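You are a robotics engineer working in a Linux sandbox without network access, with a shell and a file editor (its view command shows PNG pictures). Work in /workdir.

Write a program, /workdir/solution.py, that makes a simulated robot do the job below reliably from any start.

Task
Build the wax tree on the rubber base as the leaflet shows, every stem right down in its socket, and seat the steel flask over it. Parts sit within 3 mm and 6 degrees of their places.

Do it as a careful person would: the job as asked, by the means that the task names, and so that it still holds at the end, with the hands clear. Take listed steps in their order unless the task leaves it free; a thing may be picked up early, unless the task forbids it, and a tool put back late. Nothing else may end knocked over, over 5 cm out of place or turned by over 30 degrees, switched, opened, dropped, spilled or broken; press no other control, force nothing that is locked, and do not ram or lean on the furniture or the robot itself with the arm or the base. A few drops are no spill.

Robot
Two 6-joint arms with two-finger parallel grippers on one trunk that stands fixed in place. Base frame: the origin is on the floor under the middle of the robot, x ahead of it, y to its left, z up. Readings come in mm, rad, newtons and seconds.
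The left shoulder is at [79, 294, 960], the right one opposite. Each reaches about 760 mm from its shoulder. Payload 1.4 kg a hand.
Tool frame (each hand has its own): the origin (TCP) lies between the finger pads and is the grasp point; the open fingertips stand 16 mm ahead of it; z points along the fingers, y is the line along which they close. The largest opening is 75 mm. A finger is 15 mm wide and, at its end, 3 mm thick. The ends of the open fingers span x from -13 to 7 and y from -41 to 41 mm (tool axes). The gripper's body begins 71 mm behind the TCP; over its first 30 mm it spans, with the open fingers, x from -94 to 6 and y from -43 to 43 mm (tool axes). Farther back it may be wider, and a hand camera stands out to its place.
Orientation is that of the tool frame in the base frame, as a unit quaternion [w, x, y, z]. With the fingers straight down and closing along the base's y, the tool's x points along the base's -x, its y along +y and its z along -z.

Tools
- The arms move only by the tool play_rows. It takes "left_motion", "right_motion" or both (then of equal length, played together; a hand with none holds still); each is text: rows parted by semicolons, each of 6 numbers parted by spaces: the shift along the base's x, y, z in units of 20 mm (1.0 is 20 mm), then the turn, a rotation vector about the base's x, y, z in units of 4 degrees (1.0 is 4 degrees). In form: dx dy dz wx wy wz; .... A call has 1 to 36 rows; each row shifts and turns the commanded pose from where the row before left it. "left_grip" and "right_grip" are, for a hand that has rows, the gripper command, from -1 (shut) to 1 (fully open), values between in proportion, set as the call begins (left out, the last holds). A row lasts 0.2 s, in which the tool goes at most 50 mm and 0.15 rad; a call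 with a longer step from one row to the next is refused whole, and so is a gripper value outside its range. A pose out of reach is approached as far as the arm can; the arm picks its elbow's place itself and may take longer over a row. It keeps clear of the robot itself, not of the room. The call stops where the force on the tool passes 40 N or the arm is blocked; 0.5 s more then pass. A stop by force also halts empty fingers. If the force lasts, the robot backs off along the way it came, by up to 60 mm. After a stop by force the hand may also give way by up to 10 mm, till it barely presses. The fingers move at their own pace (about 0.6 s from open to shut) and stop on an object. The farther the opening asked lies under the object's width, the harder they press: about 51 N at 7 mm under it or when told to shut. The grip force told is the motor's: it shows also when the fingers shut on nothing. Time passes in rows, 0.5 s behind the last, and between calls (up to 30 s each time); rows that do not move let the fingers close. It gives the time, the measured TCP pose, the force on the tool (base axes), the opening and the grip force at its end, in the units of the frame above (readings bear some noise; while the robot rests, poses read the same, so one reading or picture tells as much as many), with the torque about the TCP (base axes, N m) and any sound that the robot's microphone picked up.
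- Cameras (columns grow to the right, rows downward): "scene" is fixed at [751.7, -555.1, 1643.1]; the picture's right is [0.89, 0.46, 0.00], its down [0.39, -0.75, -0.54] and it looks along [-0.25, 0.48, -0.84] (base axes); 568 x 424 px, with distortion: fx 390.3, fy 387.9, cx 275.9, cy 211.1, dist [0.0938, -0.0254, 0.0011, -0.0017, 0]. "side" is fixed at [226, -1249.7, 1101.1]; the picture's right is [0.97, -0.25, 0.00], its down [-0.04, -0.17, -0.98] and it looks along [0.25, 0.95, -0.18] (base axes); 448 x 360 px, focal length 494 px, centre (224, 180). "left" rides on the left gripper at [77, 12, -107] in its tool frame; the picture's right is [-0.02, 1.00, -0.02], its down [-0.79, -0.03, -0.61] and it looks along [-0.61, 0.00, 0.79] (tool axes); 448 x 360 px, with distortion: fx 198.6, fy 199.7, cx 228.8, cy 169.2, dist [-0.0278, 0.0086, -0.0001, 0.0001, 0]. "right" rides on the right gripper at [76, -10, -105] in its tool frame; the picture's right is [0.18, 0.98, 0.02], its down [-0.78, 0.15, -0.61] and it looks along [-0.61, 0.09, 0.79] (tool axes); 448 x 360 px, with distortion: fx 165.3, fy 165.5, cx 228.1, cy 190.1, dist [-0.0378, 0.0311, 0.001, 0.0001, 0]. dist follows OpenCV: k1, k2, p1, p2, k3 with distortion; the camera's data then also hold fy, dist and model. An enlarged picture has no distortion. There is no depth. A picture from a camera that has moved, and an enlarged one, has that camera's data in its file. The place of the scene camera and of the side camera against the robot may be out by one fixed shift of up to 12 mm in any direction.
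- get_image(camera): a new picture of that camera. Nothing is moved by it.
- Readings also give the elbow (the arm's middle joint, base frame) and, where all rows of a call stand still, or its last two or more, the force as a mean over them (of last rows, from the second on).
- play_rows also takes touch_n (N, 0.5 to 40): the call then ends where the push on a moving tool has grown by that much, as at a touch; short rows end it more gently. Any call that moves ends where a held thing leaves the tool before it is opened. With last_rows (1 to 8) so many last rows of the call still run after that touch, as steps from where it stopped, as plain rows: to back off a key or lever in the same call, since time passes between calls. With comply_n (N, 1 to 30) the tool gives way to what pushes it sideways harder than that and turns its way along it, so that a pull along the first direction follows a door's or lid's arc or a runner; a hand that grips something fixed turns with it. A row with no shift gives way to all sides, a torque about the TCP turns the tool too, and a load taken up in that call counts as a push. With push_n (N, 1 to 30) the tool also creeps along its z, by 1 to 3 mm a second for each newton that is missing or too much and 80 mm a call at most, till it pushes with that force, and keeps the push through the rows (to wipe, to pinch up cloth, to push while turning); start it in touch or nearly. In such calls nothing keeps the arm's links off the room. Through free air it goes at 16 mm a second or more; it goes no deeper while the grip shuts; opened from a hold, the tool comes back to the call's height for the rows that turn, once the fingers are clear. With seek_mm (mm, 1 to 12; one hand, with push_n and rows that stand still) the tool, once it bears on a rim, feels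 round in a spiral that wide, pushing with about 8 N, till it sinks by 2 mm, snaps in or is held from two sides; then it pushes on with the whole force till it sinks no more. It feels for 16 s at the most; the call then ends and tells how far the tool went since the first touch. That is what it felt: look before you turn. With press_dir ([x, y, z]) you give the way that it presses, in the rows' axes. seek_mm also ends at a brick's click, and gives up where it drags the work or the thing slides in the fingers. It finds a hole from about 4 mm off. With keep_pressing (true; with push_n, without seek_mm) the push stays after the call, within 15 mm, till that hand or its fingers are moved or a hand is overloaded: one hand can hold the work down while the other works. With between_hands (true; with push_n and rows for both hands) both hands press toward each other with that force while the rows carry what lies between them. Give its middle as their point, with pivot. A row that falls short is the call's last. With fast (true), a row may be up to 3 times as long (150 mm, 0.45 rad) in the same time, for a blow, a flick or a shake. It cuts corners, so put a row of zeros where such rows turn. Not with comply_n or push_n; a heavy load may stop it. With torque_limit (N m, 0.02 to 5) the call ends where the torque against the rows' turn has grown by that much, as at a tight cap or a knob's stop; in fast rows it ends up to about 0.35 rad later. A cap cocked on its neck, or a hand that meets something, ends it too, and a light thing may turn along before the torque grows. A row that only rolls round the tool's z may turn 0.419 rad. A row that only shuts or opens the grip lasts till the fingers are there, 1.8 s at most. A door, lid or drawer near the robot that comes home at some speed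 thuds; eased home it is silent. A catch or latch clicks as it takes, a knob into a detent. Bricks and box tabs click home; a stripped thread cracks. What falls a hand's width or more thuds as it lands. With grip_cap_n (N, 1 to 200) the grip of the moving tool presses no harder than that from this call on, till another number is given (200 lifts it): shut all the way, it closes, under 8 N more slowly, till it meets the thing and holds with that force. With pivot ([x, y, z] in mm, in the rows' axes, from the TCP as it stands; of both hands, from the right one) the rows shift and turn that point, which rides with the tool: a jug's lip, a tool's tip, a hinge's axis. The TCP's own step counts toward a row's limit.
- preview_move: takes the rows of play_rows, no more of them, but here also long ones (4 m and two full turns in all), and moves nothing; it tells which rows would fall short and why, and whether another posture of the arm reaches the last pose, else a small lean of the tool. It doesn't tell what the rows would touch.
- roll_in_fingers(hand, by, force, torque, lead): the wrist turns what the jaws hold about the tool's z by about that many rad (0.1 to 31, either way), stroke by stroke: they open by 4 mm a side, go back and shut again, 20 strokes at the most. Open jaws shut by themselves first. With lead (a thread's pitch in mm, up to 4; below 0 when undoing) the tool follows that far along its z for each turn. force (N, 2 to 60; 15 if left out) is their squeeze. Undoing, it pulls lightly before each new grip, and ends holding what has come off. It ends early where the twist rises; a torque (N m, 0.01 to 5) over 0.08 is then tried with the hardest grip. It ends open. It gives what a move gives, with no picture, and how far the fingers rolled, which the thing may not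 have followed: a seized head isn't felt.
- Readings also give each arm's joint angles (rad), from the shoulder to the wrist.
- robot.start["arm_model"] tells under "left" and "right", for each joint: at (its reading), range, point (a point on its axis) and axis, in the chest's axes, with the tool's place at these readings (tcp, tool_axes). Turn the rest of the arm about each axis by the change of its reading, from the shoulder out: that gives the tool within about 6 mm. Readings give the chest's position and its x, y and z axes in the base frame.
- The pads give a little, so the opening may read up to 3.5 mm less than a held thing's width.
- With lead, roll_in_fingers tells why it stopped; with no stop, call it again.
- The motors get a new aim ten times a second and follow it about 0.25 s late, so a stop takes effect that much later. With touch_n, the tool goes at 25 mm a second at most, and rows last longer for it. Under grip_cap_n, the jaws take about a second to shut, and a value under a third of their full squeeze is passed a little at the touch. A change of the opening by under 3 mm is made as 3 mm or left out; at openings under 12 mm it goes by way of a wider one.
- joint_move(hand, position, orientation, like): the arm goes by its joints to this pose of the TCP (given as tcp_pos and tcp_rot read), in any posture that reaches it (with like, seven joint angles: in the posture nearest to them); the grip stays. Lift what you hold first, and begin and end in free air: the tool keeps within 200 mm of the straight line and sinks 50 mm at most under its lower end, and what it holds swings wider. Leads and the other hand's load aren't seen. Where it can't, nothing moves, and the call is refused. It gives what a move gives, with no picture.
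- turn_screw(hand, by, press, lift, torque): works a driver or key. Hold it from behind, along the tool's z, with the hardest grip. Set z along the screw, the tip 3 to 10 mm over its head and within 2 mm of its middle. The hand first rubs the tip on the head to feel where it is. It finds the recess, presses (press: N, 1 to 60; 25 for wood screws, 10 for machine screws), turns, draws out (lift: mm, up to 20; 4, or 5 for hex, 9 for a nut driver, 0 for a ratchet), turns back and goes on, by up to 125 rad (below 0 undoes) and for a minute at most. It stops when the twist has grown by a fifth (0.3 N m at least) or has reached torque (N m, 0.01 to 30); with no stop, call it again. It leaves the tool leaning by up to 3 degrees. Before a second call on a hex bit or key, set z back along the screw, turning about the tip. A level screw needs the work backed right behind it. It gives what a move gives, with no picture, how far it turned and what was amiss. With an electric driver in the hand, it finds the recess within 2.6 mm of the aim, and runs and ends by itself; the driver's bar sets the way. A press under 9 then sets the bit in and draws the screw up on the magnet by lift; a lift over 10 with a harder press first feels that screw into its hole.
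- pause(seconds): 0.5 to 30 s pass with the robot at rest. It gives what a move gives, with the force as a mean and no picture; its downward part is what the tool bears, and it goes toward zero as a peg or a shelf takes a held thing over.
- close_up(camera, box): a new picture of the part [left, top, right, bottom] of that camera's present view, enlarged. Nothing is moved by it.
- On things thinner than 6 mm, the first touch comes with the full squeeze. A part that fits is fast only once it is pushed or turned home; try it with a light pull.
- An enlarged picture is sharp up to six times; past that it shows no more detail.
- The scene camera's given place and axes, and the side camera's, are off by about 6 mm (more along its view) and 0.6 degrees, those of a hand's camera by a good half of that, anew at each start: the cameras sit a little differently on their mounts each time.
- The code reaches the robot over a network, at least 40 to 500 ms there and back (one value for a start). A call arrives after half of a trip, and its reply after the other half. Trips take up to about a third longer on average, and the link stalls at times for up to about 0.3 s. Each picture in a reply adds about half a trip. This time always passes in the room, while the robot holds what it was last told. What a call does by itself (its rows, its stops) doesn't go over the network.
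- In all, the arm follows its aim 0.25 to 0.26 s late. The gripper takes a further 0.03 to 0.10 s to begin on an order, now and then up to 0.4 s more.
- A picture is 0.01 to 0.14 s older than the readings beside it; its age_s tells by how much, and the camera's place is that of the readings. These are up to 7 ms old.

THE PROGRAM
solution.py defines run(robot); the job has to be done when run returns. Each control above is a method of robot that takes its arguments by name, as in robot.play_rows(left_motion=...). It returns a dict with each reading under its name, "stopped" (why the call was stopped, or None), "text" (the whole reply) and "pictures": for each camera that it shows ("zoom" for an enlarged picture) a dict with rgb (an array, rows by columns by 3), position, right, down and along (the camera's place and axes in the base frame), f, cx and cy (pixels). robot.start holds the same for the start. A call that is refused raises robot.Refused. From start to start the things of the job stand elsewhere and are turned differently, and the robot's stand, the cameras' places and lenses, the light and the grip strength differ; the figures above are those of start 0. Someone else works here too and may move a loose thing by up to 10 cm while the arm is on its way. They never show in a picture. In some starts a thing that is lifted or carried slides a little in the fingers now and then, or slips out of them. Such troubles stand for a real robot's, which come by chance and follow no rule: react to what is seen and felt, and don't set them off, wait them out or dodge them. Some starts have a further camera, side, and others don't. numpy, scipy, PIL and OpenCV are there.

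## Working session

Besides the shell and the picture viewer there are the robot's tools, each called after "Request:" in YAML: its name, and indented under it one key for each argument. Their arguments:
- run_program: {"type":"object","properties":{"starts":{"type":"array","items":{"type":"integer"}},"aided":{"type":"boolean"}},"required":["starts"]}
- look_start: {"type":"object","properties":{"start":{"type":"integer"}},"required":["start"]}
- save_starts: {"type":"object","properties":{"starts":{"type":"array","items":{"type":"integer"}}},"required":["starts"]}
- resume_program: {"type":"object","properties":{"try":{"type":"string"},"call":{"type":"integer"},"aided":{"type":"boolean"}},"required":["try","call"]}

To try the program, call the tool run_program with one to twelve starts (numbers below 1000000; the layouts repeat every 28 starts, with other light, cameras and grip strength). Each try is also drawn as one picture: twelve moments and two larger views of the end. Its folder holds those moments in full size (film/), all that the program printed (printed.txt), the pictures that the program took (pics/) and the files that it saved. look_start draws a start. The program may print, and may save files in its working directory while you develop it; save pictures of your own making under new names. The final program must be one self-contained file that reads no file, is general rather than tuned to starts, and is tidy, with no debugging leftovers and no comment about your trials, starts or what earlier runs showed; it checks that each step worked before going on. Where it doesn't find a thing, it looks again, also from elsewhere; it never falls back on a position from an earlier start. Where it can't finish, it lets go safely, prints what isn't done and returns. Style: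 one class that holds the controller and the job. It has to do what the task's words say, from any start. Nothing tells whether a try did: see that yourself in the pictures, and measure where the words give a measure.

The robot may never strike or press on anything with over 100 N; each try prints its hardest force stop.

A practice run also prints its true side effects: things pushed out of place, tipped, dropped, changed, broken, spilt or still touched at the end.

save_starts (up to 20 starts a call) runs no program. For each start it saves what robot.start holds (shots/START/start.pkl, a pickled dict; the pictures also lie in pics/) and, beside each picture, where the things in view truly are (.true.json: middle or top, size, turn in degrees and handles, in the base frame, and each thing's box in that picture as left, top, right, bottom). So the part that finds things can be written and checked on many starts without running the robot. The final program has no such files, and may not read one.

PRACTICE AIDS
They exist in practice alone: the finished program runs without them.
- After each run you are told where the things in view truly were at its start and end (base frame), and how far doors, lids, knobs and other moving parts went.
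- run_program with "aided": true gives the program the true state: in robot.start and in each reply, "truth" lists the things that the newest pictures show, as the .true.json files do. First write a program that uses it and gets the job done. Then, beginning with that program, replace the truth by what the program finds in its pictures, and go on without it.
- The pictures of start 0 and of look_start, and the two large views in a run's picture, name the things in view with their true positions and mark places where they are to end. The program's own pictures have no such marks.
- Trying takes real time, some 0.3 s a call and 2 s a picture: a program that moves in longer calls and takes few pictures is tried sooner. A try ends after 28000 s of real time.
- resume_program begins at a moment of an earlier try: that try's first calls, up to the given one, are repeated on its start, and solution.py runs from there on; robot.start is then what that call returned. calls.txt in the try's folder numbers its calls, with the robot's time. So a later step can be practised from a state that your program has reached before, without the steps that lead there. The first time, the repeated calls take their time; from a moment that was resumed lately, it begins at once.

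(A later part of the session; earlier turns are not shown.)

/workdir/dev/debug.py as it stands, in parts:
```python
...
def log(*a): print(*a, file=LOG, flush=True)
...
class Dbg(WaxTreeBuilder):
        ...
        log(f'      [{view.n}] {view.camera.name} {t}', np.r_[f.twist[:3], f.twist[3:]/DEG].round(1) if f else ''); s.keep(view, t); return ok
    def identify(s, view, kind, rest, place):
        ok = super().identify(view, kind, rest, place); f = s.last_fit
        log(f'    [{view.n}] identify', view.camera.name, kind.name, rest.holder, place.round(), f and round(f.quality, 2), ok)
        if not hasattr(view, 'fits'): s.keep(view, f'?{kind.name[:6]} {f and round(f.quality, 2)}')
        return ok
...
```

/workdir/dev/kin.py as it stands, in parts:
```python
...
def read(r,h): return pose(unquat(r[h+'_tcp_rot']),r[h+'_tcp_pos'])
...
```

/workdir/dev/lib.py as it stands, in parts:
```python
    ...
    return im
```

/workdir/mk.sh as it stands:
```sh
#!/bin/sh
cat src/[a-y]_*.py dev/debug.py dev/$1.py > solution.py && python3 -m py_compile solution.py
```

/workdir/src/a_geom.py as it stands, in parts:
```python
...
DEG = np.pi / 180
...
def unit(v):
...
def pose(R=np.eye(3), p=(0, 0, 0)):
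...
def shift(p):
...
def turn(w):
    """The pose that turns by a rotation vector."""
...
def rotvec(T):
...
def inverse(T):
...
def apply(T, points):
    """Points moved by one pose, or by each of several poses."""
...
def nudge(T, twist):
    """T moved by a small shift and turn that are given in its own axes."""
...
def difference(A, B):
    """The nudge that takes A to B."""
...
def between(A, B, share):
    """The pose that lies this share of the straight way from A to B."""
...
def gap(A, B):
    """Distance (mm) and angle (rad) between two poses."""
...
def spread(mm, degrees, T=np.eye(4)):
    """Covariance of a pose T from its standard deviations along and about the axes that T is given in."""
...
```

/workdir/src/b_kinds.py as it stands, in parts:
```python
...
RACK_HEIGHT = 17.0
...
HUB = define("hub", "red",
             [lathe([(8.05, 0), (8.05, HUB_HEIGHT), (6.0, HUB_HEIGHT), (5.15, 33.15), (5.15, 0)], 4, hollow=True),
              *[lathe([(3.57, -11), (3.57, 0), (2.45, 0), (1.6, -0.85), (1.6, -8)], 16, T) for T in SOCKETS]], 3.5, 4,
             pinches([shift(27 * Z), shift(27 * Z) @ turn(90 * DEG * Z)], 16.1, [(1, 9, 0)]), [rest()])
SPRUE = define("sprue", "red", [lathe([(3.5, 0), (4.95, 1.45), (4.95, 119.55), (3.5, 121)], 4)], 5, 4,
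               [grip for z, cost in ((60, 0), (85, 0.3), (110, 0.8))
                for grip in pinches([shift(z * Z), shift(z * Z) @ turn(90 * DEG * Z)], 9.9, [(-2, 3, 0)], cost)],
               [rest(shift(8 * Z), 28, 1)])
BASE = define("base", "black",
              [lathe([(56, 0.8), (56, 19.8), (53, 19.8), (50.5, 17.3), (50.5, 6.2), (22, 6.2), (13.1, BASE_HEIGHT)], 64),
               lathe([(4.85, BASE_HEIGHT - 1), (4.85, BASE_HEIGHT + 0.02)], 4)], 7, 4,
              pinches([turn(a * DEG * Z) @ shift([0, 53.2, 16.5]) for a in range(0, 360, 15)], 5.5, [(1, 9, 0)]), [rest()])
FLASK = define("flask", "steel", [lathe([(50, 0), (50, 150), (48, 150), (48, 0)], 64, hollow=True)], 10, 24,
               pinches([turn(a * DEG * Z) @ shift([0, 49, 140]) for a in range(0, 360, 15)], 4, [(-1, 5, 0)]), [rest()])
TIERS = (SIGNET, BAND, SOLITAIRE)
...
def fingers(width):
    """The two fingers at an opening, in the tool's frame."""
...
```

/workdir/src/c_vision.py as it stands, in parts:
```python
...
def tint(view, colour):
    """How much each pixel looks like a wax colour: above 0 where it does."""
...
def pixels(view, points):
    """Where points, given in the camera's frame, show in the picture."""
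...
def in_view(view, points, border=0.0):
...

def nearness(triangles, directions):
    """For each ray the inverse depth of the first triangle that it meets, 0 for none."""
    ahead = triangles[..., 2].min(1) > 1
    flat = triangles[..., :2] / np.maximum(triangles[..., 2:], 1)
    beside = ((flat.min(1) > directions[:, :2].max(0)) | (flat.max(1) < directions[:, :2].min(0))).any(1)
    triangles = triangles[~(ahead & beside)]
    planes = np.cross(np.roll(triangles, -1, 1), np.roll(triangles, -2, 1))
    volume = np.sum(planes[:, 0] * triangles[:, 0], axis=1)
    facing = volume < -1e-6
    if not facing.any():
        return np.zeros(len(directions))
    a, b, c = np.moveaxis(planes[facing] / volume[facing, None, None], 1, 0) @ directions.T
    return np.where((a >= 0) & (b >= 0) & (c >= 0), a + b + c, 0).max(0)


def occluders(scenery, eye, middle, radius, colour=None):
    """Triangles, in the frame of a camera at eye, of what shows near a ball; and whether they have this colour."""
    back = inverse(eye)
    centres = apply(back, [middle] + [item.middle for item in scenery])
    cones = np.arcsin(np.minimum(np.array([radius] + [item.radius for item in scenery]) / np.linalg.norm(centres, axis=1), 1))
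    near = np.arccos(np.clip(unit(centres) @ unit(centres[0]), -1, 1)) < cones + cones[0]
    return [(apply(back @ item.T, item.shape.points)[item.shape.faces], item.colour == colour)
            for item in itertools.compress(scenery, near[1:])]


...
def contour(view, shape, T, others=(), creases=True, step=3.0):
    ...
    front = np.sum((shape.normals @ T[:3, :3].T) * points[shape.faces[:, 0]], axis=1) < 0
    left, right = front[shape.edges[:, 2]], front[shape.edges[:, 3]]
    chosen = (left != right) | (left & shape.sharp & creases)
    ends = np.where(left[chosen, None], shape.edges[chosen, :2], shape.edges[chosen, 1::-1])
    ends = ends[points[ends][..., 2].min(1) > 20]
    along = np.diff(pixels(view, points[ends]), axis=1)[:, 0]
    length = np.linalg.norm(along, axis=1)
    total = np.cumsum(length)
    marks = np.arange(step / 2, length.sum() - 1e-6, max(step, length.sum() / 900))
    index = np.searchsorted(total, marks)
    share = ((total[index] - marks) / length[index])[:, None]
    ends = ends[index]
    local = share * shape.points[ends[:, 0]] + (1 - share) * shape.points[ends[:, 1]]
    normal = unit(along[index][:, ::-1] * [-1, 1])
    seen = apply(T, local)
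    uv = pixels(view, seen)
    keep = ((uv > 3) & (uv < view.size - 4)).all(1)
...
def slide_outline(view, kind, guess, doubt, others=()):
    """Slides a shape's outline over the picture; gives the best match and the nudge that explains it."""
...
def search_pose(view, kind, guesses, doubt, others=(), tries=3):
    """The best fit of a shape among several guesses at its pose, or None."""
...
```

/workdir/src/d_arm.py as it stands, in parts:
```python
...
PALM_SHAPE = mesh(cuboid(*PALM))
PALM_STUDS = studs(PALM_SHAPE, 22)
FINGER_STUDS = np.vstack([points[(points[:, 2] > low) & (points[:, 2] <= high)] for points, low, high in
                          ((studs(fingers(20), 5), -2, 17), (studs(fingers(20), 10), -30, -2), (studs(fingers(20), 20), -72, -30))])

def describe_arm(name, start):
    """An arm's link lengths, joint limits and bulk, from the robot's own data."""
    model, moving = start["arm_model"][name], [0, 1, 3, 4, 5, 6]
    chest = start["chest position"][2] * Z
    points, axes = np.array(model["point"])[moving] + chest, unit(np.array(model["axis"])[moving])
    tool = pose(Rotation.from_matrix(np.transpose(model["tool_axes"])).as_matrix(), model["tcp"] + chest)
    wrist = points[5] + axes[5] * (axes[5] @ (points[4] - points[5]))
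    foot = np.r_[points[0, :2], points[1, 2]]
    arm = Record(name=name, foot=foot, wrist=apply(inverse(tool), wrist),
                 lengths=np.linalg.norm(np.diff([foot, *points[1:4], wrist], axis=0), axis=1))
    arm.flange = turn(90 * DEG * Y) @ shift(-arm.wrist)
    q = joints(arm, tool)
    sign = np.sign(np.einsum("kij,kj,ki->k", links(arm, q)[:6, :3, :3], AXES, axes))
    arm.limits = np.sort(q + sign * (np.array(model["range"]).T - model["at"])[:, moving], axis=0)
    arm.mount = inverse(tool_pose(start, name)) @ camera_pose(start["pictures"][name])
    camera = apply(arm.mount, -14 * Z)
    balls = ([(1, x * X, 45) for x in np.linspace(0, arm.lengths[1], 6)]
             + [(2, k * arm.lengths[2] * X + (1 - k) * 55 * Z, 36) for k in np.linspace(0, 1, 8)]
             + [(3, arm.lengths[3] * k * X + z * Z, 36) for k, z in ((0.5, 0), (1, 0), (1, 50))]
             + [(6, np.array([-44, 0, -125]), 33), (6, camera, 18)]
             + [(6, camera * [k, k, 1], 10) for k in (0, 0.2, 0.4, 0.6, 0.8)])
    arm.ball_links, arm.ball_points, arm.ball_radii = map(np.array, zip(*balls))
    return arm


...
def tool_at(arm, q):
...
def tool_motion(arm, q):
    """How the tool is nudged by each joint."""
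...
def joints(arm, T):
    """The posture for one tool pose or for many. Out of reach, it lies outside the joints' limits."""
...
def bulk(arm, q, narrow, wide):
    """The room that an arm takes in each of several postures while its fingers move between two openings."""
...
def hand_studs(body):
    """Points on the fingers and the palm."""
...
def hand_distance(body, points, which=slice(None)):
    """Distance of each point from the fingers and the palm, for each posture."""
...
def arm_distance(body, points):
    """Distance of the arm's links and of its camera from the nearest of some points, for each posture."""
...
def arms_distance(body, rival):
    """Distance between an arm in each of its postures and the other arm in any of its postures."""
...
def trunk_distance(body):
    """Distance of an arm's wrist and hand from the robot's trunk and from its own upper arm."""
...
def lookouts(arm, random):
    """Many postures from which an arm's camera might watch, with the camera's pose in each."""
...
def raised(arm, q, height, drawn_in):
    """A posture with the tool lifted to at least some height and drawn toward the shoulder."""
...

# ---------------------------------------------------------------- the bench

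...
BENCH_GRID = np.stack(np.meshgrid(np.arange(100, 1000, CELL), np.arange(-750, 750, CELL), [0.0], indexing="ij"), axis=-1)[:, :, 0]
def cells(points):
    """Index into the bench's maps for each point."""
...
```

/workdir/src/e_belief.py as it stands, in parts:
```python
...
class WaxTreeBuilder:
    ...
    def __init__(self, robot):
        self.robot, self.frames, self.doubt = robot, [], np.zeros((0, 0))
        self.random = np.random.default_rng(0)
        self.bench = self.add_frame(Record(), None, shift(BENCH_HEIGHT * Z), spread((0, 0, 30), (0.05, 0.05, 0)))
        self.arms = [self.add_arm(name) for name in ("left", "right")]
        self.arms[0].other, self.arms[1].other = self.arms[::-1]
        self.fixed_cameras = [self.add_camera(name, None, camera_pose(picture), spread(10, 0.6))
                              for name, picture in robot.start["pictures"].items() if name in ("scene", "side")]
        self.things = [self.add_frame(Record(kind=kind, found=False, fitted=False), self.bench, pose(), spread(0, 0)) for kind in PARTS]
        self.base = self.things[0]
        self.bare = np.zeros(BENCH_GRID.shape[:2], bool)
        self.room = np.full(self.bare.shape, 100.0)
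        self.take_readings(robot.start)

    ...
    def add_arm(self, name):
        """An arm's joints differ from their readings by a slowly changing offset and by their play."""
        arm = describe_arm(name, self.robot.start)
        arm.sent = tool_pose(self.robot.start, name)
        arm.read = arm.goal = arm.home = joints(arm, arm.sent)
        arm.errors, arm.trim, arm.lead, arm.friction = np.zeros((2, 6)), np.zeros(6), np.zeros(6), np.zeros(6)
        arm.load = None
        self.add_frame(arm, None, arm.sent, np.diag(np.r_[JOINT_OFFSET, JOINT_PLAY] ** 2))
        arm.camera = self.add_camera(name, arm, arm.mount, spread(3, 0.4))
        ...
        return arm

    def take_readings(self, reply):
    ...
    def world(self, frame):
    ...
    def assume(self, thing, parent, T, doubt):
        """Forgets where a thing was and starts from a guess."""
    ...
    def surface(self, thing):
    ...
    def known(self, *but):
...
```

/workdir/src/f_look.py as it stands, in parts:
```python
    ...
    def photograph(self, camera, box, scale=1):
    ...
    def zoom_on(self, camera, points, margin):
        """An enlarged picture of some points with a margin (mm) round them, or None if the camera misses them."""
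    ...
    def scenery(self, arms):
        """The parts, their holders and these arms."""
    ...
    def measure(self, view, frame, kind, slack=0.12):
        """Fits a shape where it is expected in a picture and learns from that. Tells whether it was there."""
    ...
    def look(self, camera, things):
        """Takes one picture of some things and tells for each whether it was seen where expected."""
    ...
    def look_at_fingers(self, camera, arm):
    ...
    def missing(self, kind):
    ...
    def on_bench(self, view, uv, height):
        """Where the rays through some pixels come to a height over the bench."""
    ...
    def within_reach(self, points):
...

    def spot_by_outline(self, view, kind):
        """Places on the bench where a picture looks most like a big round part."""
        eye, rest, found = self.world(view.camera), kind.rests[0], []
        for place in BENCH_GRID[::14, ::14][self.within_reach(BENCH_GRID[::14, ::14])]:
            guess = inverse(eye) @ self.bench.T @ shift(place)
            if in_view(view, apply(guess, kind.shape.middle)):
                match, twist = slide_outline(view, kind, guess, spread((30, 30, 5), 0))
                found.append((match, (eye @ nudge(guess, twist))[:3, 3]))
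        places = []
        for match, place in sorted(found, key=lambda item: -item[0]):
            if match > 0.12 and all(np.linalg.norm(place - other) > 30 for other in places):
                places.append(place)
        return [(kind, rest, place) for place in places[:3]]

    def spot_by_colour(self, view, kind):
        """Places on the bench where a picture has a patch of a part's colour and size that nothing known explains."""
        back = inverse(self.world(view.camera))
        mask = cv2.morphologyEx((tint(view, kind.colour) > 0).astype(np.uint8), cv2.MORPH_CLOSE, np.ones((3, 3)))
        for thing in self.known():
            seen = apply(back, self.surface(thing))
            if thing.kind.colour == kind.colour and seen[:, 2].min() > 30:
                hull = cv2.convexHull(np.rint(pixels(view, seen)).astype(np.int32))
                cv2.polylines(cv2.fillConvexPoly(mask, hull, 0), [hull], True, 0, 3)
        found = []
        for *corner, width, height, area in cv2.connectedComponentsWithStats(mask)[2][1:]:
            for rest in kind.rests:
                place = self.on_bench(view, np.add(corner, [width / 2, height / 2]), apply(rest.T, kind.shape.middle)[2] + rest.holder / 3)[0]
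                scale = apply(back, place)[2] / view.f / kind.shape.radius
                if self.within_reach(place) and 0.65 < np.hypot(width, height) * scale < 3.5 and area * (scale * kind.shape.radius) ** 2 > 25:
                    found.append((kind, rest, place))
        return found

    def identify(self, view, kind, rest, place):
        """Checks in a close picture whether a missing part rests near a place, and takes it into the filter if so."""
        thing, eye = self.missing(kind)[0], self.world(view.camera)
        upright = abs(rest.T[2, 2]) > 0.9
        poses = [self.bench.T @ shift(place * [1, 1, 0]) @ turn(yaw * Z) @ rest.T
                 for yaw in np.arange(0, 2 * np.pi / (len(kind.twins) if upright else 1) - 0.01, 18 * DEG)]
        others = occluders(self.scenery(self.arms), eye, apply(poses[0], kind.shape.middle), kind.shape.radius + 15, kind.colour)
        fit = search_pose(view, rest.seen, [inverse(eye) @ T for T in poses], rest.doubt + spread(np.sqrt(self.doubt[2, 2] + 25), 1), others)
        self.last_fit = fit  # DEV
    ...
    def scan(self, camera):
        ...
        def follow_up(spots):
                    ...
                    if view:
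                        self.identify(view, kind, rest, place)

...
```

View /workdir/v/a.png

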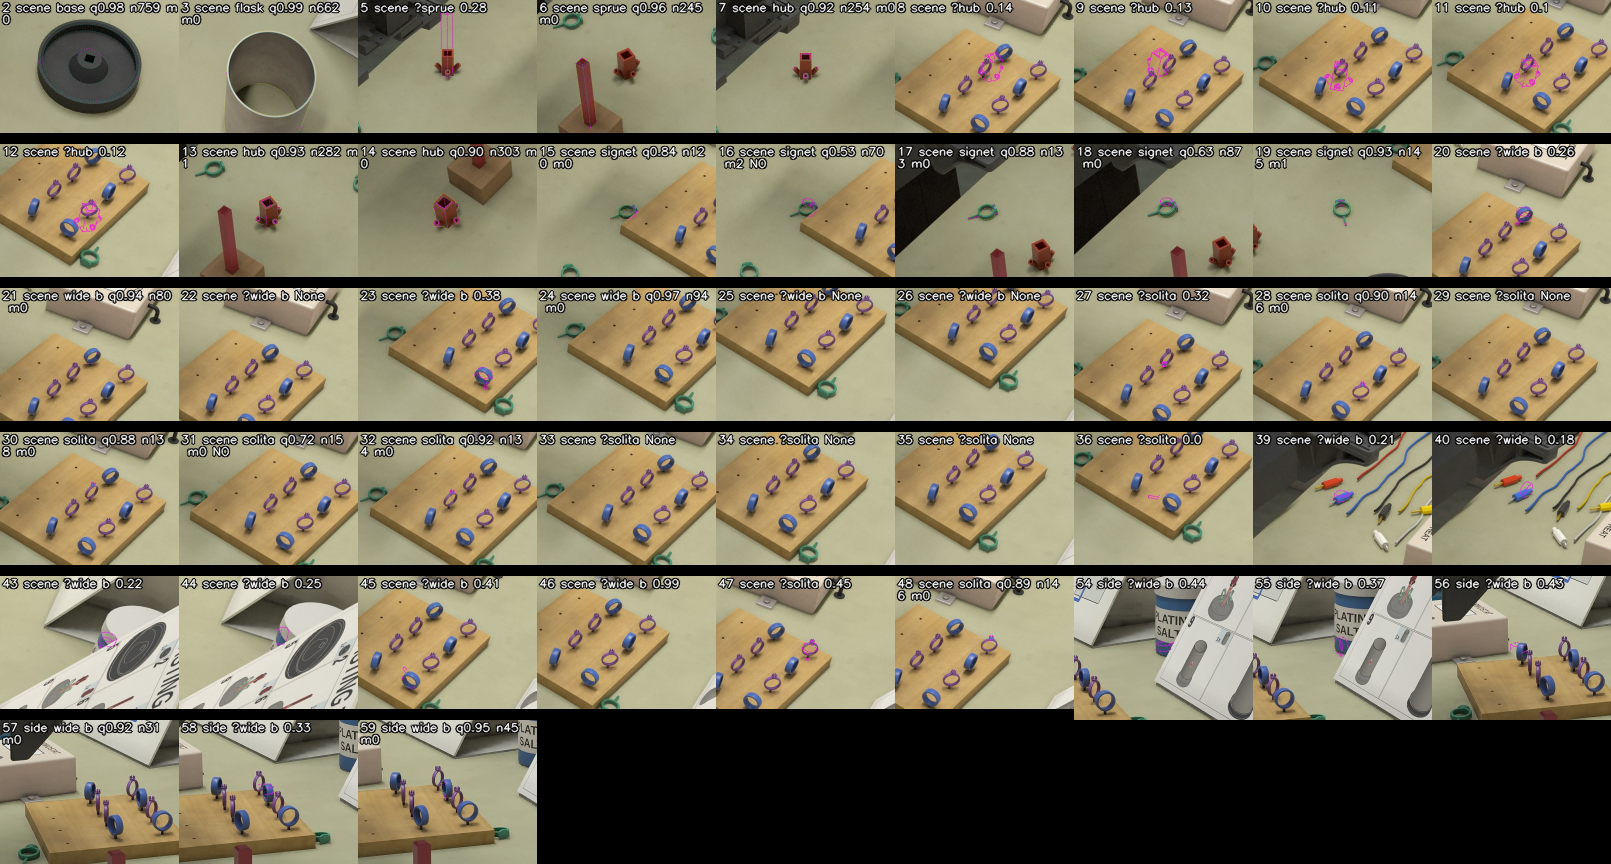

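```bash
cd /workdir && python3 - <<'E'
s=open('src/c_vision.py').read()
a=s.index('def nearness'); b=s.index('def occluders')
s=s[:a]+'''def first_hits(triangles, directions):
    """For each ray from the origin, one over how far along it the first triangle is met; 0 for none."""
    planes = np.cross(np.roll(triangles, -1, 1), np.roll(triangles, -2, 1))
    volume = np.sum(planes[:, 0] * triangles[:, 0], axis=1)
    facing = volume < -1e-6
    a, b, c = np.moveaxis(planes[facing] / volume[facing, None, None], 1, 0).astype(np.float32) @ directions.T.astype(np.float32)
    return np.where((a >= 0) & (b >= 0) & (c >= 0), a + b + c, 0).max(0, initial=0)


def nearness(triangles, directions):
    """For each ray of a camera the inverse depth of the first triangle that it meets, 0 for none."""
    ahead = triangles[..., 2].min(1) > 1
    flat = triangles[..., :2] / np.maximum(triangles[..., 2:], 1)
    beside = ((flat.min(1) > directions[:, :2].max(0)) | (flat.max(1) < directions[:, :2].min(0))).any(1)
    return first_hits(triangles[~(ahead & beside)], directions)


def visible_share(points, eyes, scenery):
    """For each of many eyes, the share of some points that the scenery does not hide."""
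    triangles = np.vstack([apply(item.T, item.shape.points)[item.shape.faces] for item in scenery])
    return np.mean([first_hits(triangles - point, eyes - point) < 1 for point in points], axis=0)


'''+s[b:]
s=s.replace("max(step, length.sum() / 900))","max(min(step, length.sum() / 120), 1.2, length.sum() / 900))")
open('src/c_vision.py','w').write(s)

s=open('src/f_look.py').read()
a=s.index('    def spot_by_outline')
s=s[:a]+'''    def spot_by_outline(self, view, kind):
        """Pixels where a picture looks most like a big round part on the bench."""
        back, found, spots = inverse(self.world(view.camera)), [], []
        for place in BENCH_GRID[::14, ::14][self.within_reach(BENCH_GRID[::14, ::14])]:
            guess = back @ self.bench.T @ shift(place)
            if in_view(view, apply(guess, kind.shape.middle)):
                match, twist = slide_outline(view, kind, guess, spread((30, 30, 5), 0))
                found.append((match, pixels(view, apply(nudge(guess, twist), kind.shape.middle))))
        for match, uv in sorted(found, key=lambda item: -item[0]):
            if match > 0.12 and all(np.linalg.norm(uv - other) > 25 for other in spots):
                spots.append(uv)
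        return spots[:3]

    def spot_by_colour(self, view, kind):
        """Pixels where a picture has a patch of a part's colour and size that nothing known explains."""
        back, spots = inverse(self.world(view.camera)), []
        mask = cv2.morphologyEx((tint(view, kind.colour) > 0).astype(np.uint8), cv2.MORPH_CLOSE, np.ones((3, 3)))
        for thing in self.known():
            seen = apply(back, self.surface(thing))
            if thing.kind.colour in (kind.colour, "purple") and seen[:, 2].min() > 30:
                hull = cv2.convexHull(np.rint(pixels(view, seen)).astype(np.int32))
                cv2.polylines(cv2.fillConvexPoly(mask, hull, 0), [hull], True, 0, 3)
        for *corner, width, height, area in cv2.connectedComponentsWithStats(mask)[2][1:]:
            uv = np.add(corner, [width / 2, height / 2])
            place = self.on_bench(view, uv, kind.shape.radius)[0]
            scale = apply(back, place)[2] / view.f
            if self.within_reach(place) and 0.65 < np.hypot(width, height) * scale / kind.shape.radius < 4 and area * scale ** 2 > 25:
                spots.append(uv)
        return spots

    def identify(self, view, kind, places):
        """Checks in a close picture whether a missing part is there, and takes it into the filter if so.

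        places tells where its middle would be for each of its ways to rest.
        """
        eye, fits = self.world(view.camera), []
        others = occluders(self.scenery(self.arms), eye, places[0], kind.shape.radius + 15, kind.colour)
        for rest, place in zip(kind.rests, places):
            poses = [turn(yaw * Z) @ rest.T for yaw in np.arange(0, 6.2 / (len(kind.twins) if abs(rest.T[2, 2]) > 0.9 else 1), 18 * DEG)]
            poses = [inverse(eye) @ shift(place - apply(T, rest.seen.shape.middle)) @ T for T in poses]
            doubt = rest.doubt * np.outer(*2 * [[0, 0, 0, 1, 1, 1]]) + spread(np.sqrt(self.doubt[2, 2] + 40), 1)
            fits.append((search_pose(view, rest.seen, poses, doubt, others), rest))
        fit, rest = max(fits, key=lambda pair: pair[0].quality if pair[0] else 0)
        self.last_fit = fit  # DEV
        if not fit or fit.quality < 0.72:
            return False
        thing, T = self.missing(kind)[0], inverse(self.bench.T) @ eye @ fit.T @ inverse(rest.T)
        self.assume(thing, self.bench, shift(T[:3, 3] * [1, 1, 0]) @ turn(np.arctan2(T[1, 0], T[0, 0]) * Z) @ rest.T, rest.doubt)
        if all(np.linalg.norm(self.middle(other) - self.middle(thing)) > 15 for other in self.known()):
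            thing.rest, thing.found = rest, True
            thing.found = self.measure(view, thing, kind)
        return thing.found

    def scan(self, camera):
        """Searches all that a camera sees for the parts that are missing."""
        size, tried = camera.lens.size, []

        def follow_up(view, kind, spots):
            for uv in spots:
                places = [self.on_bench(view, uv, apply(rest.T, rest.seen.shape.middle)[2])[0] for rest in kind.rests]
                if self.missing(kind) and all(kind is not other or np.linalg.norm(places[0] - there) > 8 for other, there in tried):
                    tried.append((kind, places[0]))
                    close = self.zoom_on(camera, places, kind.shape.radius + 12)
                    if close:
                        self.identify(close, kind, places)

        whole = self.photograph(camera, np.r_[0, 0, size], 2)
        for kind in (BASE, FLASK):
            if self.missing(kind):
                follow_up(whole, kind, self.spot_by_outline(whole, kind))
        for corner in sorted(itertools.product((0, 0.3, 0.6), repeat=2), key=lambda corner: -corner.count(0.3)):
            kinds = [kind for kind in (*TIERS, HUB, SPRUE) if self.missing(kind)]
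            probes = size * (corner + np.array(list(itertools.product((0.05, 0.2, 0.35), repeat=2))))
            if kinds and self.within_reach(self.on_bench(whole, 2 * probes, 0)).any():
                tile = self.photograph(camera, np.r_[size * corner, size * corner + 0.4 * size])
                for kind in kinds:
                    follow_up(tile, kind, self.spot_by_colour(tile, kind))
        return whole

    def get_bearings(self, camera, count):
        """Ties a camera to the bench by a few parts that it sees, big ones first."""
        back = inverse(self.world(camera))
        things = [thing for thing in self.known() if thing.parent is self.bench and in_view(camera.lens, apply(back, self.middle(thing)), 0.05)]
        for thing in things[:3 * count]:
            count -= count > 0 and self.look(camera, [thing])[0]

'''
open('src/f_look.py','w').write(s)

s=open('src/e_belief.py').read()
s=s.replace("        self.room = np.full(self.bare.shape, 100.0)\n","        self.clutter = np.zeros(self.bare.shape)\n        self.empty_holders = []\n")
s=s.replace("        arm.load = None\n","        arm.load, arm.opening = None, 75.0\n")
open('src/e_belief.py','w').write(s)
s=open('dev/debug.py').read()
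s=s.replace("def identify(s, view, kind, rest, place)","def identify(s, view, kind, places)").replace("identify(view, kind, rest, place)","identify(view, kind, places)").replace("rest.holder, place.round()","places[0].round()")
open('dev/debug.py','w').write(s)

s=open('src/d_arm.py').read()
s=s.replace('''# ---------------------------------------------------------------- the bench''','''def eased_path(arm, stops, pace):
    """Postures, one a row, that lead through some stops and slow down at each. pace is in mm a row."""
    path = [stops[0]]
    for a, b in itertools.pairwise(stops):
        poses = tool_at(arm, np.linspace(a, b, 9))
        length = 8 * max(max(distance, 280 * angle) for distance, angle in map(gap, poses, poses[1:]))
        share = np.linspace(0, 1, int(np.ceil(1.5 * (length - 0.1) / pace)) + 1)[1:, None]
        path += list(a + (b - a) * share ** 2 * (3 - 2 * share))
    return np.array(path)


def straight_path(arm, A, B, pace):
    """Postures, one a row, that take the tool straight from A to B."""
    distance, angle = gap(A, B)
    rows = int(max(distance, 150 * angle) / pace) + 1
    return joints(arm, np.array([between(A, B, (row + 1) / rows) for row in range(rows)]))


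# ---------------------------------------------------------------- the bench''')
open('src/d_arm.py','w').write(s)
E
cat > src/g_move.py <<'E'
    # ------------------------------------------------------------ keeping clear

    def obstacles(self, *but):
        """Points on all that stands on the bench, part by part."""
        return [self.surface(thing) for thing in self.known(*but, *[arm.load for arm in self.arms])] + self.empty_holders

    def headroom(self, points, tallest):
        """Height of points over the bench, or over what may stand on it, taken to be at most so tall."""
        return points[..., 2] - self.bench.T[2, 3] - np.minimum(self.clutter[cells(points)], tallest)

    def clearance(self, body, obstacles, rival=None):
        """For each posture of an arm: its distance from what is known, and how deep it dips into what is not."""
        hand = hand_studs(body)
        room = np.minimum((self.headroom(hand, RACK_HEIGHT) + GRAZE).min(1), (self.headroom(body.balls, RACK_HEIGHT) - body.radii).min(1) - 3)
        room = np.minimum(room, trunk_distance(body))
        if rival:
            room = np.minimum(room, arms_distance(body, rival) - 10)
            obstacles = obstacles + list(hand_studs(rival))
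        for points in obstacles:
            middle = points.mean(0)
            near = hand_distance(body, [middle])[:, 0] < np.linalg.norm(points - middle, axis=1).max() + np.where(room > 0, 30, -np.inf)
            room[near] = np.minimum(room[near], hand_distance(body, points, near).min(1))
        if obstacles:
            room = np.minimum(room, arm_distance(body, np.vstack(obstacles)) - 5)
        dip = np.maximum(-self.headroom(hand[:, GRAZE == 0], np.inf).min(1), (body.radii - self.headroom(body.balls, np.inf)).max(1))
        return room, np.maximum(dip, 0)

    def route(self, arm, q, rival=None):
        """A clear path to a posture, or None."""
        obstacles, best = self.obstacles(), (np.inf, None)
        nearest = KDTree(np.vstack(obstacles + (list(hand_studs(rival)) if rival else []) + [np.zeros(3)]))
        for height, drawn_in in itertools.product((0, 70, 120, 180, 250, 330), (0, 90, 250)):
            if drawn_in and best[0] < 25:
                continue
            ends = [arm.goal, q]
            path = eased_path(arm, [ends[0], *[raised(arm, end, self.bench.T[2, 3] + height, drawn_in) for end in ends], ends[1]], TRAVEL_PACE)
            body = bulk(arm, path, 0, arm.width)
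            room, dip = self.clearance(body, obstacles, rival)
            low = apply(body.T @ arm.load.T, arm.load.kind.studs) if arm.load else apply(body.T, [16 * Z])
            if arm.load:
                room = np.minimum(room, np.minimum(nearest.query(low, distance_upper_bound=40)[0] - 4, self.headroom(low, RACK_HEIGHT)).min(1))
            dip = np.maximum(dip, -self.headroom(low, np.inf).min(1))
            cost = 0.1 * len(path) + np.sum(np.maximum(1 - room / 28, 0) ** 2) * 8 + dip.sum() / 40
            if room.min() > min(8, room[0] - 1.5, room[-1] - 1.5) and cost < best[0]:
                best = cost, path
        return best[1]

    # ------------------------------------------------------------ moving

    def play(self, arm, aims, **options):
        """Sends postures as rows. The robot rounds each row, so the sum of what was sent is kept."""
        for first in range(0, len(aims), 36):
            rows = []
            for T in tool_at(arm, np.array(aims[first:first + 36])):
                step, spin = np.round(T[:3, 3] - arm.sent[:3, 3], 1), np.round(rotvec(T @ inverse(arm.sent)), 3)
                arm.sent = pose((turn(spin) @ arm.sent)[:3, :3], arm.sent[:3, 3] + step)
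                rows.append(" ".join(f"{value:.6f}" for value in np.r_[step / 20, spin / (4 * DEG)]))
            reply = self.robot.play_rows(**{f"{arm.name}_motion": ";".join(rows)}, **options)
            self.take_readings(reply)
            self.reply = reply  # DEV
            if reply["stopped"]:
                raise RuntimeError(f"the {arm.name} arm was stopped: {reply['stopped']}")

    def follow(self, arm, postures, **options):
        """Moves through postures, one a row, leading each joint by as much as its friction holds it back."""
        aims = []
        for q in postures:
            arm.lead, arm.goal = np.clip(arm.lead + 4 * (q - arm.goal), -arm.friction, arm.friction), q
            aims.append(q + arm.lead + arm.trim)
        self.play(arm, aims + aims[-1:], **options)

    def slide(self, arm, T, pace=4.0):
        self.follow(arm, straight_path(arm, tool_at(arm, arm.goal), T, pace))

    def set_opening(self, arm, width):
        self.follow(arm, [arm.goal], **{f"{arm.name}_grip": float(np.clip(width / 37.5 - 1, -1, 1))})

    def measure_friction(self, arm):
        """Comes to one posture from both sides: half the difference is what each joint's friction holds back."""
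        centre, stops = arm.goal, []
        for side in (1, -1, 1, -1):
            self.follow(arm, [centre + side * share * np.array([0.05, -0.05, 0.06, -0.06, -0.06, 0.06]) for share in (0.5, 1, 1, *np.linspace(1, 0, 8))])
            stops.append(side * arm.read)
        arm.friction = np.abs(np.mean(stops, axis=0))

    def take_post(self, arm, focus, rival, groups=(), scenery=(), across=None):
        """Moves an empty hand, clear of the other arm, to where its camera has a good view of a point.

        Each group of points should show among the scenery, best when seen along the direction across.
        """
        q, eye = np.vstack([arm.goal, arm.lookouts.q]), np.concatenate([[self.world(arm.camera)], arm.lookouts.eye])
        seen = apply(inverse(eye), focus + 30 * np.vstack([np.eye(3), -np.eye(3)]))
        own = np.vstack([apply(inverse(arm.mount), shape.points)[shape.faces] for shape in (fingers(arm.width), fingers(0), PALM_SHAPE)])
        sees = in_view(arm.camera.lens, seen, 0.03).all(1)
        sees[sees] = (first_hits(own, seen[sees].reshape(-1, 3)).reshape(-1, 6) == 0).all(1)
        sight = eye[:, :3, 3] - focus
        cost = np.abs(np.linalg.norm(sight, axis=1) - 190) / 130 + 12 * ~sees + 0.5 * np.abs(q - arm.goal) @ [1, 1, 0.6, 0.3, 0.3, 0.2]
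        cost += 4 * (1 - np.abs(unit(sight) @ (Z if across is None else across)))
        cost[0] -= 1
        shortlist = np.r_[np.argsort(cost)[:250], np.argsort(cost)[250::40]]
        room, dip = self.clearance(bulk(arm, q[shortlist], 0, 75), self.obstacles(), rival)
        shortlist, cost = shortlist[room > 25], (cost[shortlist] + dip / 5 + 30 / np.maximum(room, 1))[room > 25]
        for points in groups:
            cost += 5 * (1 - visible_share(points, eye[shortlist, :3, 3], scenery))
        for index in shortlist[np.argsort(cost)[:6]]:
            if index == 0:
                return
            path = self.route(arm, q[index], bulk(arm.other, arm.other.q, 0, arm.other.width))
            if path is not None:
                arm.trim = -arm.errors[0]
                return self.follow(arm, path)
        raise RuntimeError(f"the {arm.name} arm finds no way to make room")

E
python3 - <<'E'
s=open('/workdir/src/d_arm.py').read()
s=s.replace('''

def describe_arm''','''GRAZE = np.interp(np.r_[FINGER_STUDS[:, 2], PALM_STUDS[:, 2]], (-40, 5), (0, 4))  # fingertips may come nearer to the bench
TRAVEL_PACE = 32.0


def describe_arm''',1)
open('/workdir/src/d_arm.py','w').write(s)
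E
cat > dev/x2.py <<'E'
def survey(b):
    for cam in sorted(b.fixed_cameras,key=lambda c:c.name):
        b.get_bearings(cam,3); b.scan(cam)
    for a in b.arms:
        b.look_at_fingers(a.camera,a); b.get_bearings(a.camera,3); b.measure_friction(a); b.set_opening(a,20); b.look_at_fingers(a.camera,a)
        log(a.name,'friction',a.friction*1e3,'err',a.errors[0]*1e3,difference(a.mount,a.camera.T))
    for a in b.arms:
        for d in (unit(np.array([1,1,1.])),unit(np.array([-1,1,1.])),unit(np.array([-1,-1,1.]))):
            b.take_post(a,b.middle(b.base),bulk(a.other,a.other.q,0,75),across=d); b.get_bearings(a.camera,4); b.look_at_fingers(a.camera,a.other)
            log(a.name,'err',a.errors[0]*1e3,difference(a.mount,a.camera.T),b.bench.T[2,3])
        b.follow(a,b.route(a,a.home,bulk(a.other,a.other.q,0,75)))
    for t in b.known(): log(t.kind.name,b.middle(t))
    print('bench',b.bench.T[2,3],'missing',[t.kind.name for t in b.things if not t.found])
def main(b):
    survey(b); a=b.arms[1]; a.trim*=0; R=np.random.default_rng(1); D=[]
    for trial in range(6):
        az=R.uniform(-1.5,1.5); tilt=R.uniform(0,.8); T=shift([430,-200,900])@turn(-tilt*Y)@turn(az*Z)@turn(np.pi*Y); way=apply(turn(R.uniform(0,6.3)*Z),[.57,0,.82])
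        b.follow(a,b.route(a,joints(a,shift(20*way)@T)))
        for back,pace in((12,3),(12,1.5),(6,2)):
            E=[]
            for i in range(5):
                S=shift(back*way)@T; up=straight_path(a,tool_at(a,a.goal),S,4)
                b.follow(a,[*up,up[-1],*straight_path(a,S,T,pace)]); e=apply(tool_at(a,a.read),35*Z)-apply(T,35*Z); E.append([np.linalg.norm(np.cross(e,way)),e@way])
                D.append((a.read,joints(a,a.sent),b.reply['right_ft_force'],b.reply['right_wrist_torque']))
                log('   ',(a.read-a.goal)*1e3); a.trim+=.6*(a.goal-a.read)
            log('trial',trial,back,pace,'lat',np.array(E)[:,0],'ax',np.array(E)[:,1],(joints(a,T)-joints(a,S))*1e3)
    pickle.dump(D,open('D.pkl','wb'))
E
./mk.sh x2
```

```text
(no output)
```

Request:
run_program:
  starts: [8]

```text
start 8: the program ran to its end; ended at 358 s after 200 calls; force stops 0; side effects: none; picture: runs/015_start8/film.png
truly, at the start (base frame, mm): rubber sprue base middle [401.0, -113.0, 753.0], turned -24.0 degrees; square wax sprue middle [441.0, -312.0, 811.0], turned 134.0 degrees; wax sprue hub middle [496.0, -392.0, 759.0], turned -97.0 degrees; signet ring pattern middle [348.0, 31.0, 746.0], turned 113.0 degrees; signet ring pattern middle [471.0, 276.0, 746.0], turned -98.0 degrees; signet ring pattern middle [314.0, 192.0, 746.0], turned 40.0 degrees; signet ring pattern middle [613.0, 218.0, 746.0], turned -82.0 degrees; wax sprue hub middle [286.0, -228.0, 759.0], turned -90.0 degrees; wide band pattern middle [514.0, 164.0, 767.0], turned -140.0 degrees; wide band pattern middle [552.0, 28.0, 767.0], turned 26.0 degrees; wide band pattern middle [505.0, 77.0, 767.0], turned 130.0 degrees; wide band pattern middle [561.0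, 115.0, 767.0], turned 10.0 degrees; wax sprue hub middle [545.0, -89.0, 759.0], turned 45.0 degrees; solitaire pattern middle [566.0, 159.0, 767.0], turned -66.0 degrees; solitaire pattern middle [501.0, 33.0, 767.0], turned 74.0 degrees; solitaire pattern middle [557.0, 71.0, 767.0], turned 96.0 degrees
truly, at the end (base frame, mm): rubber sprue base middle [401.0, -113.0, 753.0], turned -24.0 degrees; square wax sprue middle [441.0, -312.0, 811.0], turned 134.0 degrees; wax sprue hub middle [496.0, -392.0, 759.0], turned -97.0 degrees; signet ring pattern middle [348.0, 31.0, 746.0], turned 113.0 degrees; signet ring pattern middle [471.0, 276.0, 746.0], turned -98.0 degrees; signet ring pattern middle [314.0, 192.0, 746.0], turned 40.0 degrees; signet ring pattern middle [613.0, 218.0, 746.0], turned -82.0 degrees; wax sprue hub middle [286.0, -228.0, 759.0], turned -90.0 degrees; wide band pattern middle [514.0, 164.0, 767.0], turned -140.0 degrees; wide band pattern middle [552.0, 28.0, 767.0], turned 26.0 degrees; wide band pattern middle [505.0, 77.0, 767.0], turned 130.0 degrees; wide band pattern middle [561.0, 115.0, 767.0], turned 10.0 degrees; wax sprue hub middle [545.0, -89.0, 759.0], turned 45.0 degrees; solitaire pattern middle [566.0, 159.0, 767.0], turned -66.0 degrees; solitaire pattern middle [501.0, 33.0, 767.0], turned 74.0 degrees; solitaire pattern middle [557.0, 71.0, 767.0], turned 96.0 degrees
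bench 743.295765880955 missing []
calls 200 time 206 wait 196
```

```bash
cd /workdir && grep -v identify runs/015_start8/log.txt | grep -v 'scene\|side' | grep -v '^    \[' | sed 's/  */ /g' | cut -c1-150; grep -B5 'trial [01] 12 3' runs/015_start8/log.txt| sed 's/  */ /g'; cat > dev/t3.py <<'E'
exec(open('/workdir/dev/lib.py').read())
S,_=pickle.load(open('runs/015_start8/tape.pkl','rb')); a=describe_arm('right',S); D=pickle.load(open('runs/015_start8/D.pkl','rb'))
L=[];Tq=[]
for q,c,F,M in D:
    R=tool_at(a,q)[:3,:3]; Tq.append(tool_motion(a,q).T@np.r_[R.T@F/1000,R.T@M]); L.append(c-q)
L=np.array(L);Tq=np.array(Tq)
for j in range(6): print(j,np.polyfit(L[:,j],Tq[:,j],1),np.corrcoef(L[:,j],Tq[:,j])[0,1].round(2),L[:,j].std().round(4),Tq[:,j].std().round(3))
E
python3 dev/t3.py
```

```text
 [46] left finger q0.80 n240 m4 [-4.3 3.3 0.9 -0.4 0.2 0.1]
 [47] left base q0.98 n688 m14 [ 0.8 21.7 2.7 0.6 1.6 1.7]
 [48] left hub q0.93 n150 m3 [-5.7 -3. 0.1 0. -0.1 -1.3]
 [49] left hub q0.92 n157 m0 [ 0. -0.5 -0.6 -0. 0.1 -0.1]
 [55] left finger q0.77 n269 m3 [ 0.1 -0.2 -0.8 -0.1 0.2 -0.3]
left friction [3.47 8.39 8.93 7.74 6.95 6.99] err [-30.92 4.57 -7.25 -20.98 9.67 -22.47] [-2.64 -3.72 -2.5 -0.01 -0.01 -0. ]
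 [56] right finger q0.72 n201 m4 [-3.3 -1. -3.4 -0.1 0.3 -0.1]
 [57] right base q0.98 n697 m4 [22.3 -8. 8.6 -0.8 -3. -0.3]
 [58] right flask q0.97 n560 m12 [-6.8 2.6 0.9 -0.5 -0.2 -2.5]
 [59] right sprue - NO 
 [60] right hub q0.90 n343 m2 [ 0.5 1.9 -1. -0. -0.1 0.1]
 [66] right finger q0.81 n274 m7 [ 0.2 0. -1.3 0.1 0.3 0.6]
right friction [ 3.88 8.98 10.18 6.14 8.09 7.88] err [ -0.68 26.08 -3.76 26.76 -23.95 -20.85] [ 0.66 -5.51 0.85 -0. 0. -0. ]
 [69] left base q0.46 n350 m8 NO [-9.1 -1.1 -0.3 0.1 -0.3 -0.9]
 [70] left flask q0.95 n391 m5 [-11.8 -1.9 8. -0.2 1.6 -0.3]
 [71] left sprue q0.98 n323 m2 [ 0.7 3.9 -0.3 0.3 -0.1 -0.1]
 [72] left hub q0.92 n477 m2 [-0.1 -1.7 -0.7 -0.2 0.1 -0.1]
 [73] left hub q0.97 n376 m2 [-0. 0.1 -0.5 -0. 0.1 -0.2]
 [74] left finger q0.59 n256 m4 NO [ 1.1 -0.1 1.6 -0.2 0.7 0.4]
left err [-26.42 4.74 5.27 -33.46 26.77 -3.83] [-2.69 -3.63 -2.57 -0. -0.01 -0. ] 738.194576364494
 [76] left base q0.88 n626 m4 [-1.3 -1.6 4.8 -1.2 -0.3 0.2]
 [77] left sprue q0.95 n325 m1 [ 0.3 0.9 0.7 -0. 0.1 0.1]
 [78] left hub q0.82 n97 m0 [ 0.3 -0.4 -0. 0. -0. -0. ]
 [79] left hub q0.90 n442 m1 [ 0.1 -0.7 -0.5 -0.1 0. -0.1]
left err [-23.38 12.34 -5.6 -20.75 22.19 7.72] [-2.73 -3.52 -2.22 -0. -0.01 -0. ] 739.8719088898247
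 [81] left base q0.98 n677 m1 [ 1.8 0.8 1.2 0.1 -0.3 0.2]
 [82] left hub q0.88 n358 m1 [ 0.5 -1. -0.4 0.1 -0.1 -0.2]
 [83] left wide b q0.84 n84 m1 [ 0. 1.1 1.1 -0.1 0. -0.1]
 [84] left solita q0.90 n231 m1 [ 1.2 0.8 1.7 -0. -0.1 0.1]
left err [-23.56 12.71 -5.27 -20.56 17.63 4.96] [-2.77 -3.55 -2.25 -0. -0.01 -0. ] 739.975318288722
 [87] right base q0.98 n733 m9 [-3.8 9.6 -2.7 -0.1 0.2 -0.2]
 [88] right flask q0.97 n413 m2 [ 1.9 0.7 0.6 -0. -0.1 0.3]
 [89] right sprue - NO 
 [90] right hub q0.93 n62 m0 [ 0.1 -0. 0. -0. -0. -0. ]
 [91] right hub q0.90 n526 m5 [-0.4 0.5 -0.4 0. 0.1 0. ]
right err [-16.18 6.96 1.88 34.99 -23.42 -28.1 ] [ 0.9 -5.24 1.14 -0. 0. -0. ] 741.0455483128096
 [92] right base q0.97 n731 m1 [ 0.3 0.4 0.7 0. 0. -0. ]
 [93] right flask q0.97 n429 m1 [ 0.3 1.2 0.6 -0. -0. 0. ]
 [94] right sprue - NO 
 [95] right hub q0.94 n61 m0 [ 0. -0. 0. -0. -0. -0.]
 [96] right hub q0.90 n523 m1 [-0.1 0.2 0. 0. 0. 0. ]
right err [-16.26 6.67 2.57 34.55 -23.4 -28.13] [ 0.91 -5.24 1.15 -0. 0. -0. ] 741.0701555676782
 [98] right base q0.98 n695 m9 [-2.1 -0.9 1.7 0.9 -0.3 -0.5]
 [99] right hub q0.97 n504 m1 [-0.2 -0.2 0.2 -0. -0.1 0. ]
 [100] right signet q0.92 n245 m4 [ 0.8 -0.8 0.6 0.1 -0. -0.6]
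 [101] right wide b q0.52 n15 m0 NO [0.1 0.2 0.1 0.1 0.1 0. ]
 [102] right solita q0.99 n138 m0 [-0. 0.2 0.2 0.1 0. -0. ]
 [103] right finger q0.62 n194 m8 [ 2.8 -0.5 0.4 0.3 -0.5 1.3]
right err [ -8.63 8.21 -14.68 43.77 -34.96 -19.23] [ 0.99 -5.13 1.66 -0. 0. -0. ] 743.295765880955
base [ 394.61 -121.58 754.69]
flask [ 310.6 -371.81 818.49]
sprue [ 431.65 -322.63 812.1 ]
hub [ 484.86 -403.14 760.56]
hub [ 539.57 -100.35 760.32]
hub [ 278.16 -234.95 760.32]
signet ring [345.34 24.17 747.06]
wide band [549.64 16.55 768.49]
solitaire [497.72 22.83 770.37]
signet ring [613.18 205.77 747.02]
wide band [503.39 65.6 767.45]
solitaire [555.31 59.01 768.87]
signet ring [313.94 185.88 747.14]
wide band [513.73 153.38 767.39]
solitaire [509.07 109.09 768.84]
signet ring [472.13 267.1 746.99]
wide band [560.67 103.17 767.46]
solitaire [566.22 146.64 768.9 ]
trial 0 12 3 lat [1.74 1.18 0.92 0.64 0.55] ax [-1.04 -2.22 0.81 1.6 -1.26] [-11.86 -3.47 47.73 -46.39 7.91 -9.09]
trial 0 12 1.5 lat [0.44 1.09 0.73 0.27 0.56] ax [ 0.74 -0.34 0.3 0.2 0.5 ] [-11.86 -3.47 47.73 -46.39 7.91 -9.09]
trial 0 6 2 lat [0.99 1.18 0.3 0.68 1.19] ax [-1.54 0.83 -0.64 0.78 1.01] [ -5.98 -1.46 23.7 -23.3 3.99 -4.58]
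trial 1 12 3 lat [0.77 1.53 2.5 0.28 0.74] ax [ 0.14 0.78 -0.12 -0.31 -0.57] [-14.45 25.75 5.81 -32.94 3.29 -14.14]
trial 1 12 1.5 lat [1.09 0.16 1.31 0.46 1.03] ax [ 0.46 0.58 -0.49 -0.11 0.29] [-14.45 25.75 5.81 -32.94 3.29 -14.14]
trial 1 6 2 lat [0.85 1.53 1.8 0.22 2.38] ax [ 0.74 -1.4 -1. 0.86 -0.49] [ -7.18 13.03 2.64 -16.35 1.64 -7.03]
trial 2 12 3 lat [1.01 0.78 0.3 3.05 1.14] ax [ 0.25 -0.11 1.49 -0.94 -0.08] [ -1.17 35.29 -6.05 -29.37 0.35 -1.13]
trial 2 12 1.5 lat [0.52 0.26 1.17 0.84 2.33] ax [ 0.72 -0.1 -0.41 -0.47 1.38] [ -1.17 35.29 -6.05 -29.37 0.35 -1.13]
trial 2 6 2 lat [0.7 1.88 0.88 1.76 1.8 ] ax [-1.19 0.32 -0.29 1.35 -1.77] [ -0.58 17.75 -3.3 -14.52 0.17 -0.56]
trial 3 12 3 lat [6.77 6.51 2.12 2.39 0.49] ax [-0.09 -1.41 -1.41 0.52 0.11] [ 1.23 45.49 -1.2 -44.18 -0.69 1.03]
trial 3 12 1.5 lat [0.56 0.86 0.79 0.89 1.64] ax [ 0.12 1.05 -0.37 -0.44 0.15] [ 1.23 45.49 -1.2 -44.18 -0.69 1.03]
trial 3 6 2 lat [0.97 2.06 1.78 0.95 1.68] ax [ 0.05 -0.32 0.46 -0.37 -0.98] [ 0.61 22.87 -0.91 -21.91 -0.34 0.51]
trial 4 12 3 lat [6.8 3.76 1.06 1.12 0.72] ax [ 2.99 2.05 -0.89 1.11 0.8 ] [-21.82 17.26 24.41 -44.45 12.57 -18.05]
trial 4 12 1.5 lat [1.21 0.78 1. 0.21 0.18] ax [-1.04 -0.03 -0.44 0.31 0.03] [-21.82 17.26 24.41 -44.45 12.57 -18.05]
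trial 4 6 2 lat [0.78 0.14 2.14 1.75 0.39] ax [-0.94 0.35 1.58 0.16 -0.93] [-10.9 8.91 11.95 -22.22 6.29 -9.01]
trial 5 12 3 lat [0.59 2.33 1.92 0.73 2.36] ax [ 0.67 -0.93 1.17 0.79 -0.07] [-12.62 24.57 2.38 -27.26 1.31 -12.55]
trial 5 12 1.5 lat [1.16 1. 1.49 0.89 0.75] ax [-0.67 0.24 -0.02 1.7 0.15] [-12.62 24.57 2.38 -27.26 1.31 -12.55]
trial 5 6 2 lat [3.54 2.64 0.82 0.53 2.02] ax [-2.02 -1.1 0.88 -0.98 0.6 ] [ -6.27 12.44 0.91 -13.5 0.65 -6.24]
 [ 5.52 2.69 -0.27 3.47 -5.6 5.18]
 [ 0.01 -1.76 10.7 -9.16 2.98 -4.3 ]
 [-2.95 -4.18 0.94 -0.02 4. -0.84]
 [-3.29 -2.36 -4.21 4.68 6.46 -0.05]
 [-0.9 1.37 -2.36 7.41 -0.19 -1.25]
trial 0 12 3 lat [1.74 1.18 0.92 0.64 0.55] ax [-1.04 -2.22 0.81 1.6 -1.26] [-11.86 -3.47 47.73 -46.39 7.91 -9.09]
--
 [-1.34 -3.08 3.25 -2. -0.52 0.97]
 [ 4.9 1. -3.88 0.61 -5.53 5.01]
 [ 2.93 -3.66 10.98 -6.37 0.4 1.06]
 [-2.51 -0.89 1.81 -1.66 3.8 -1.23]
 [-0.39 2.43 -1.86 -1.68 1.41 0.6 ]
trial 1 12 3 lat [0.77 1.53 2.5 0.28 0.74] ax [ 0.14 0.78 -0.12 -0.31 -0.57] [-14.45 25.75 5.81 -32.94 3.29 -14.14]
0 [-27.73   0.03] -0.37 0.0034 0.252
1 [-4.75 -0.05] -0.14 0.0087 0.29
2 [-44.38  -0.01] -0.69 0.0083 0.532
3 [2.56 0.1 ] 0.05 0.0063 0.319
4 [7.96 0.02] 0.38 0.005 0.104
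5 [-6.49 -0.02] -0.51 0.004 0.052
```

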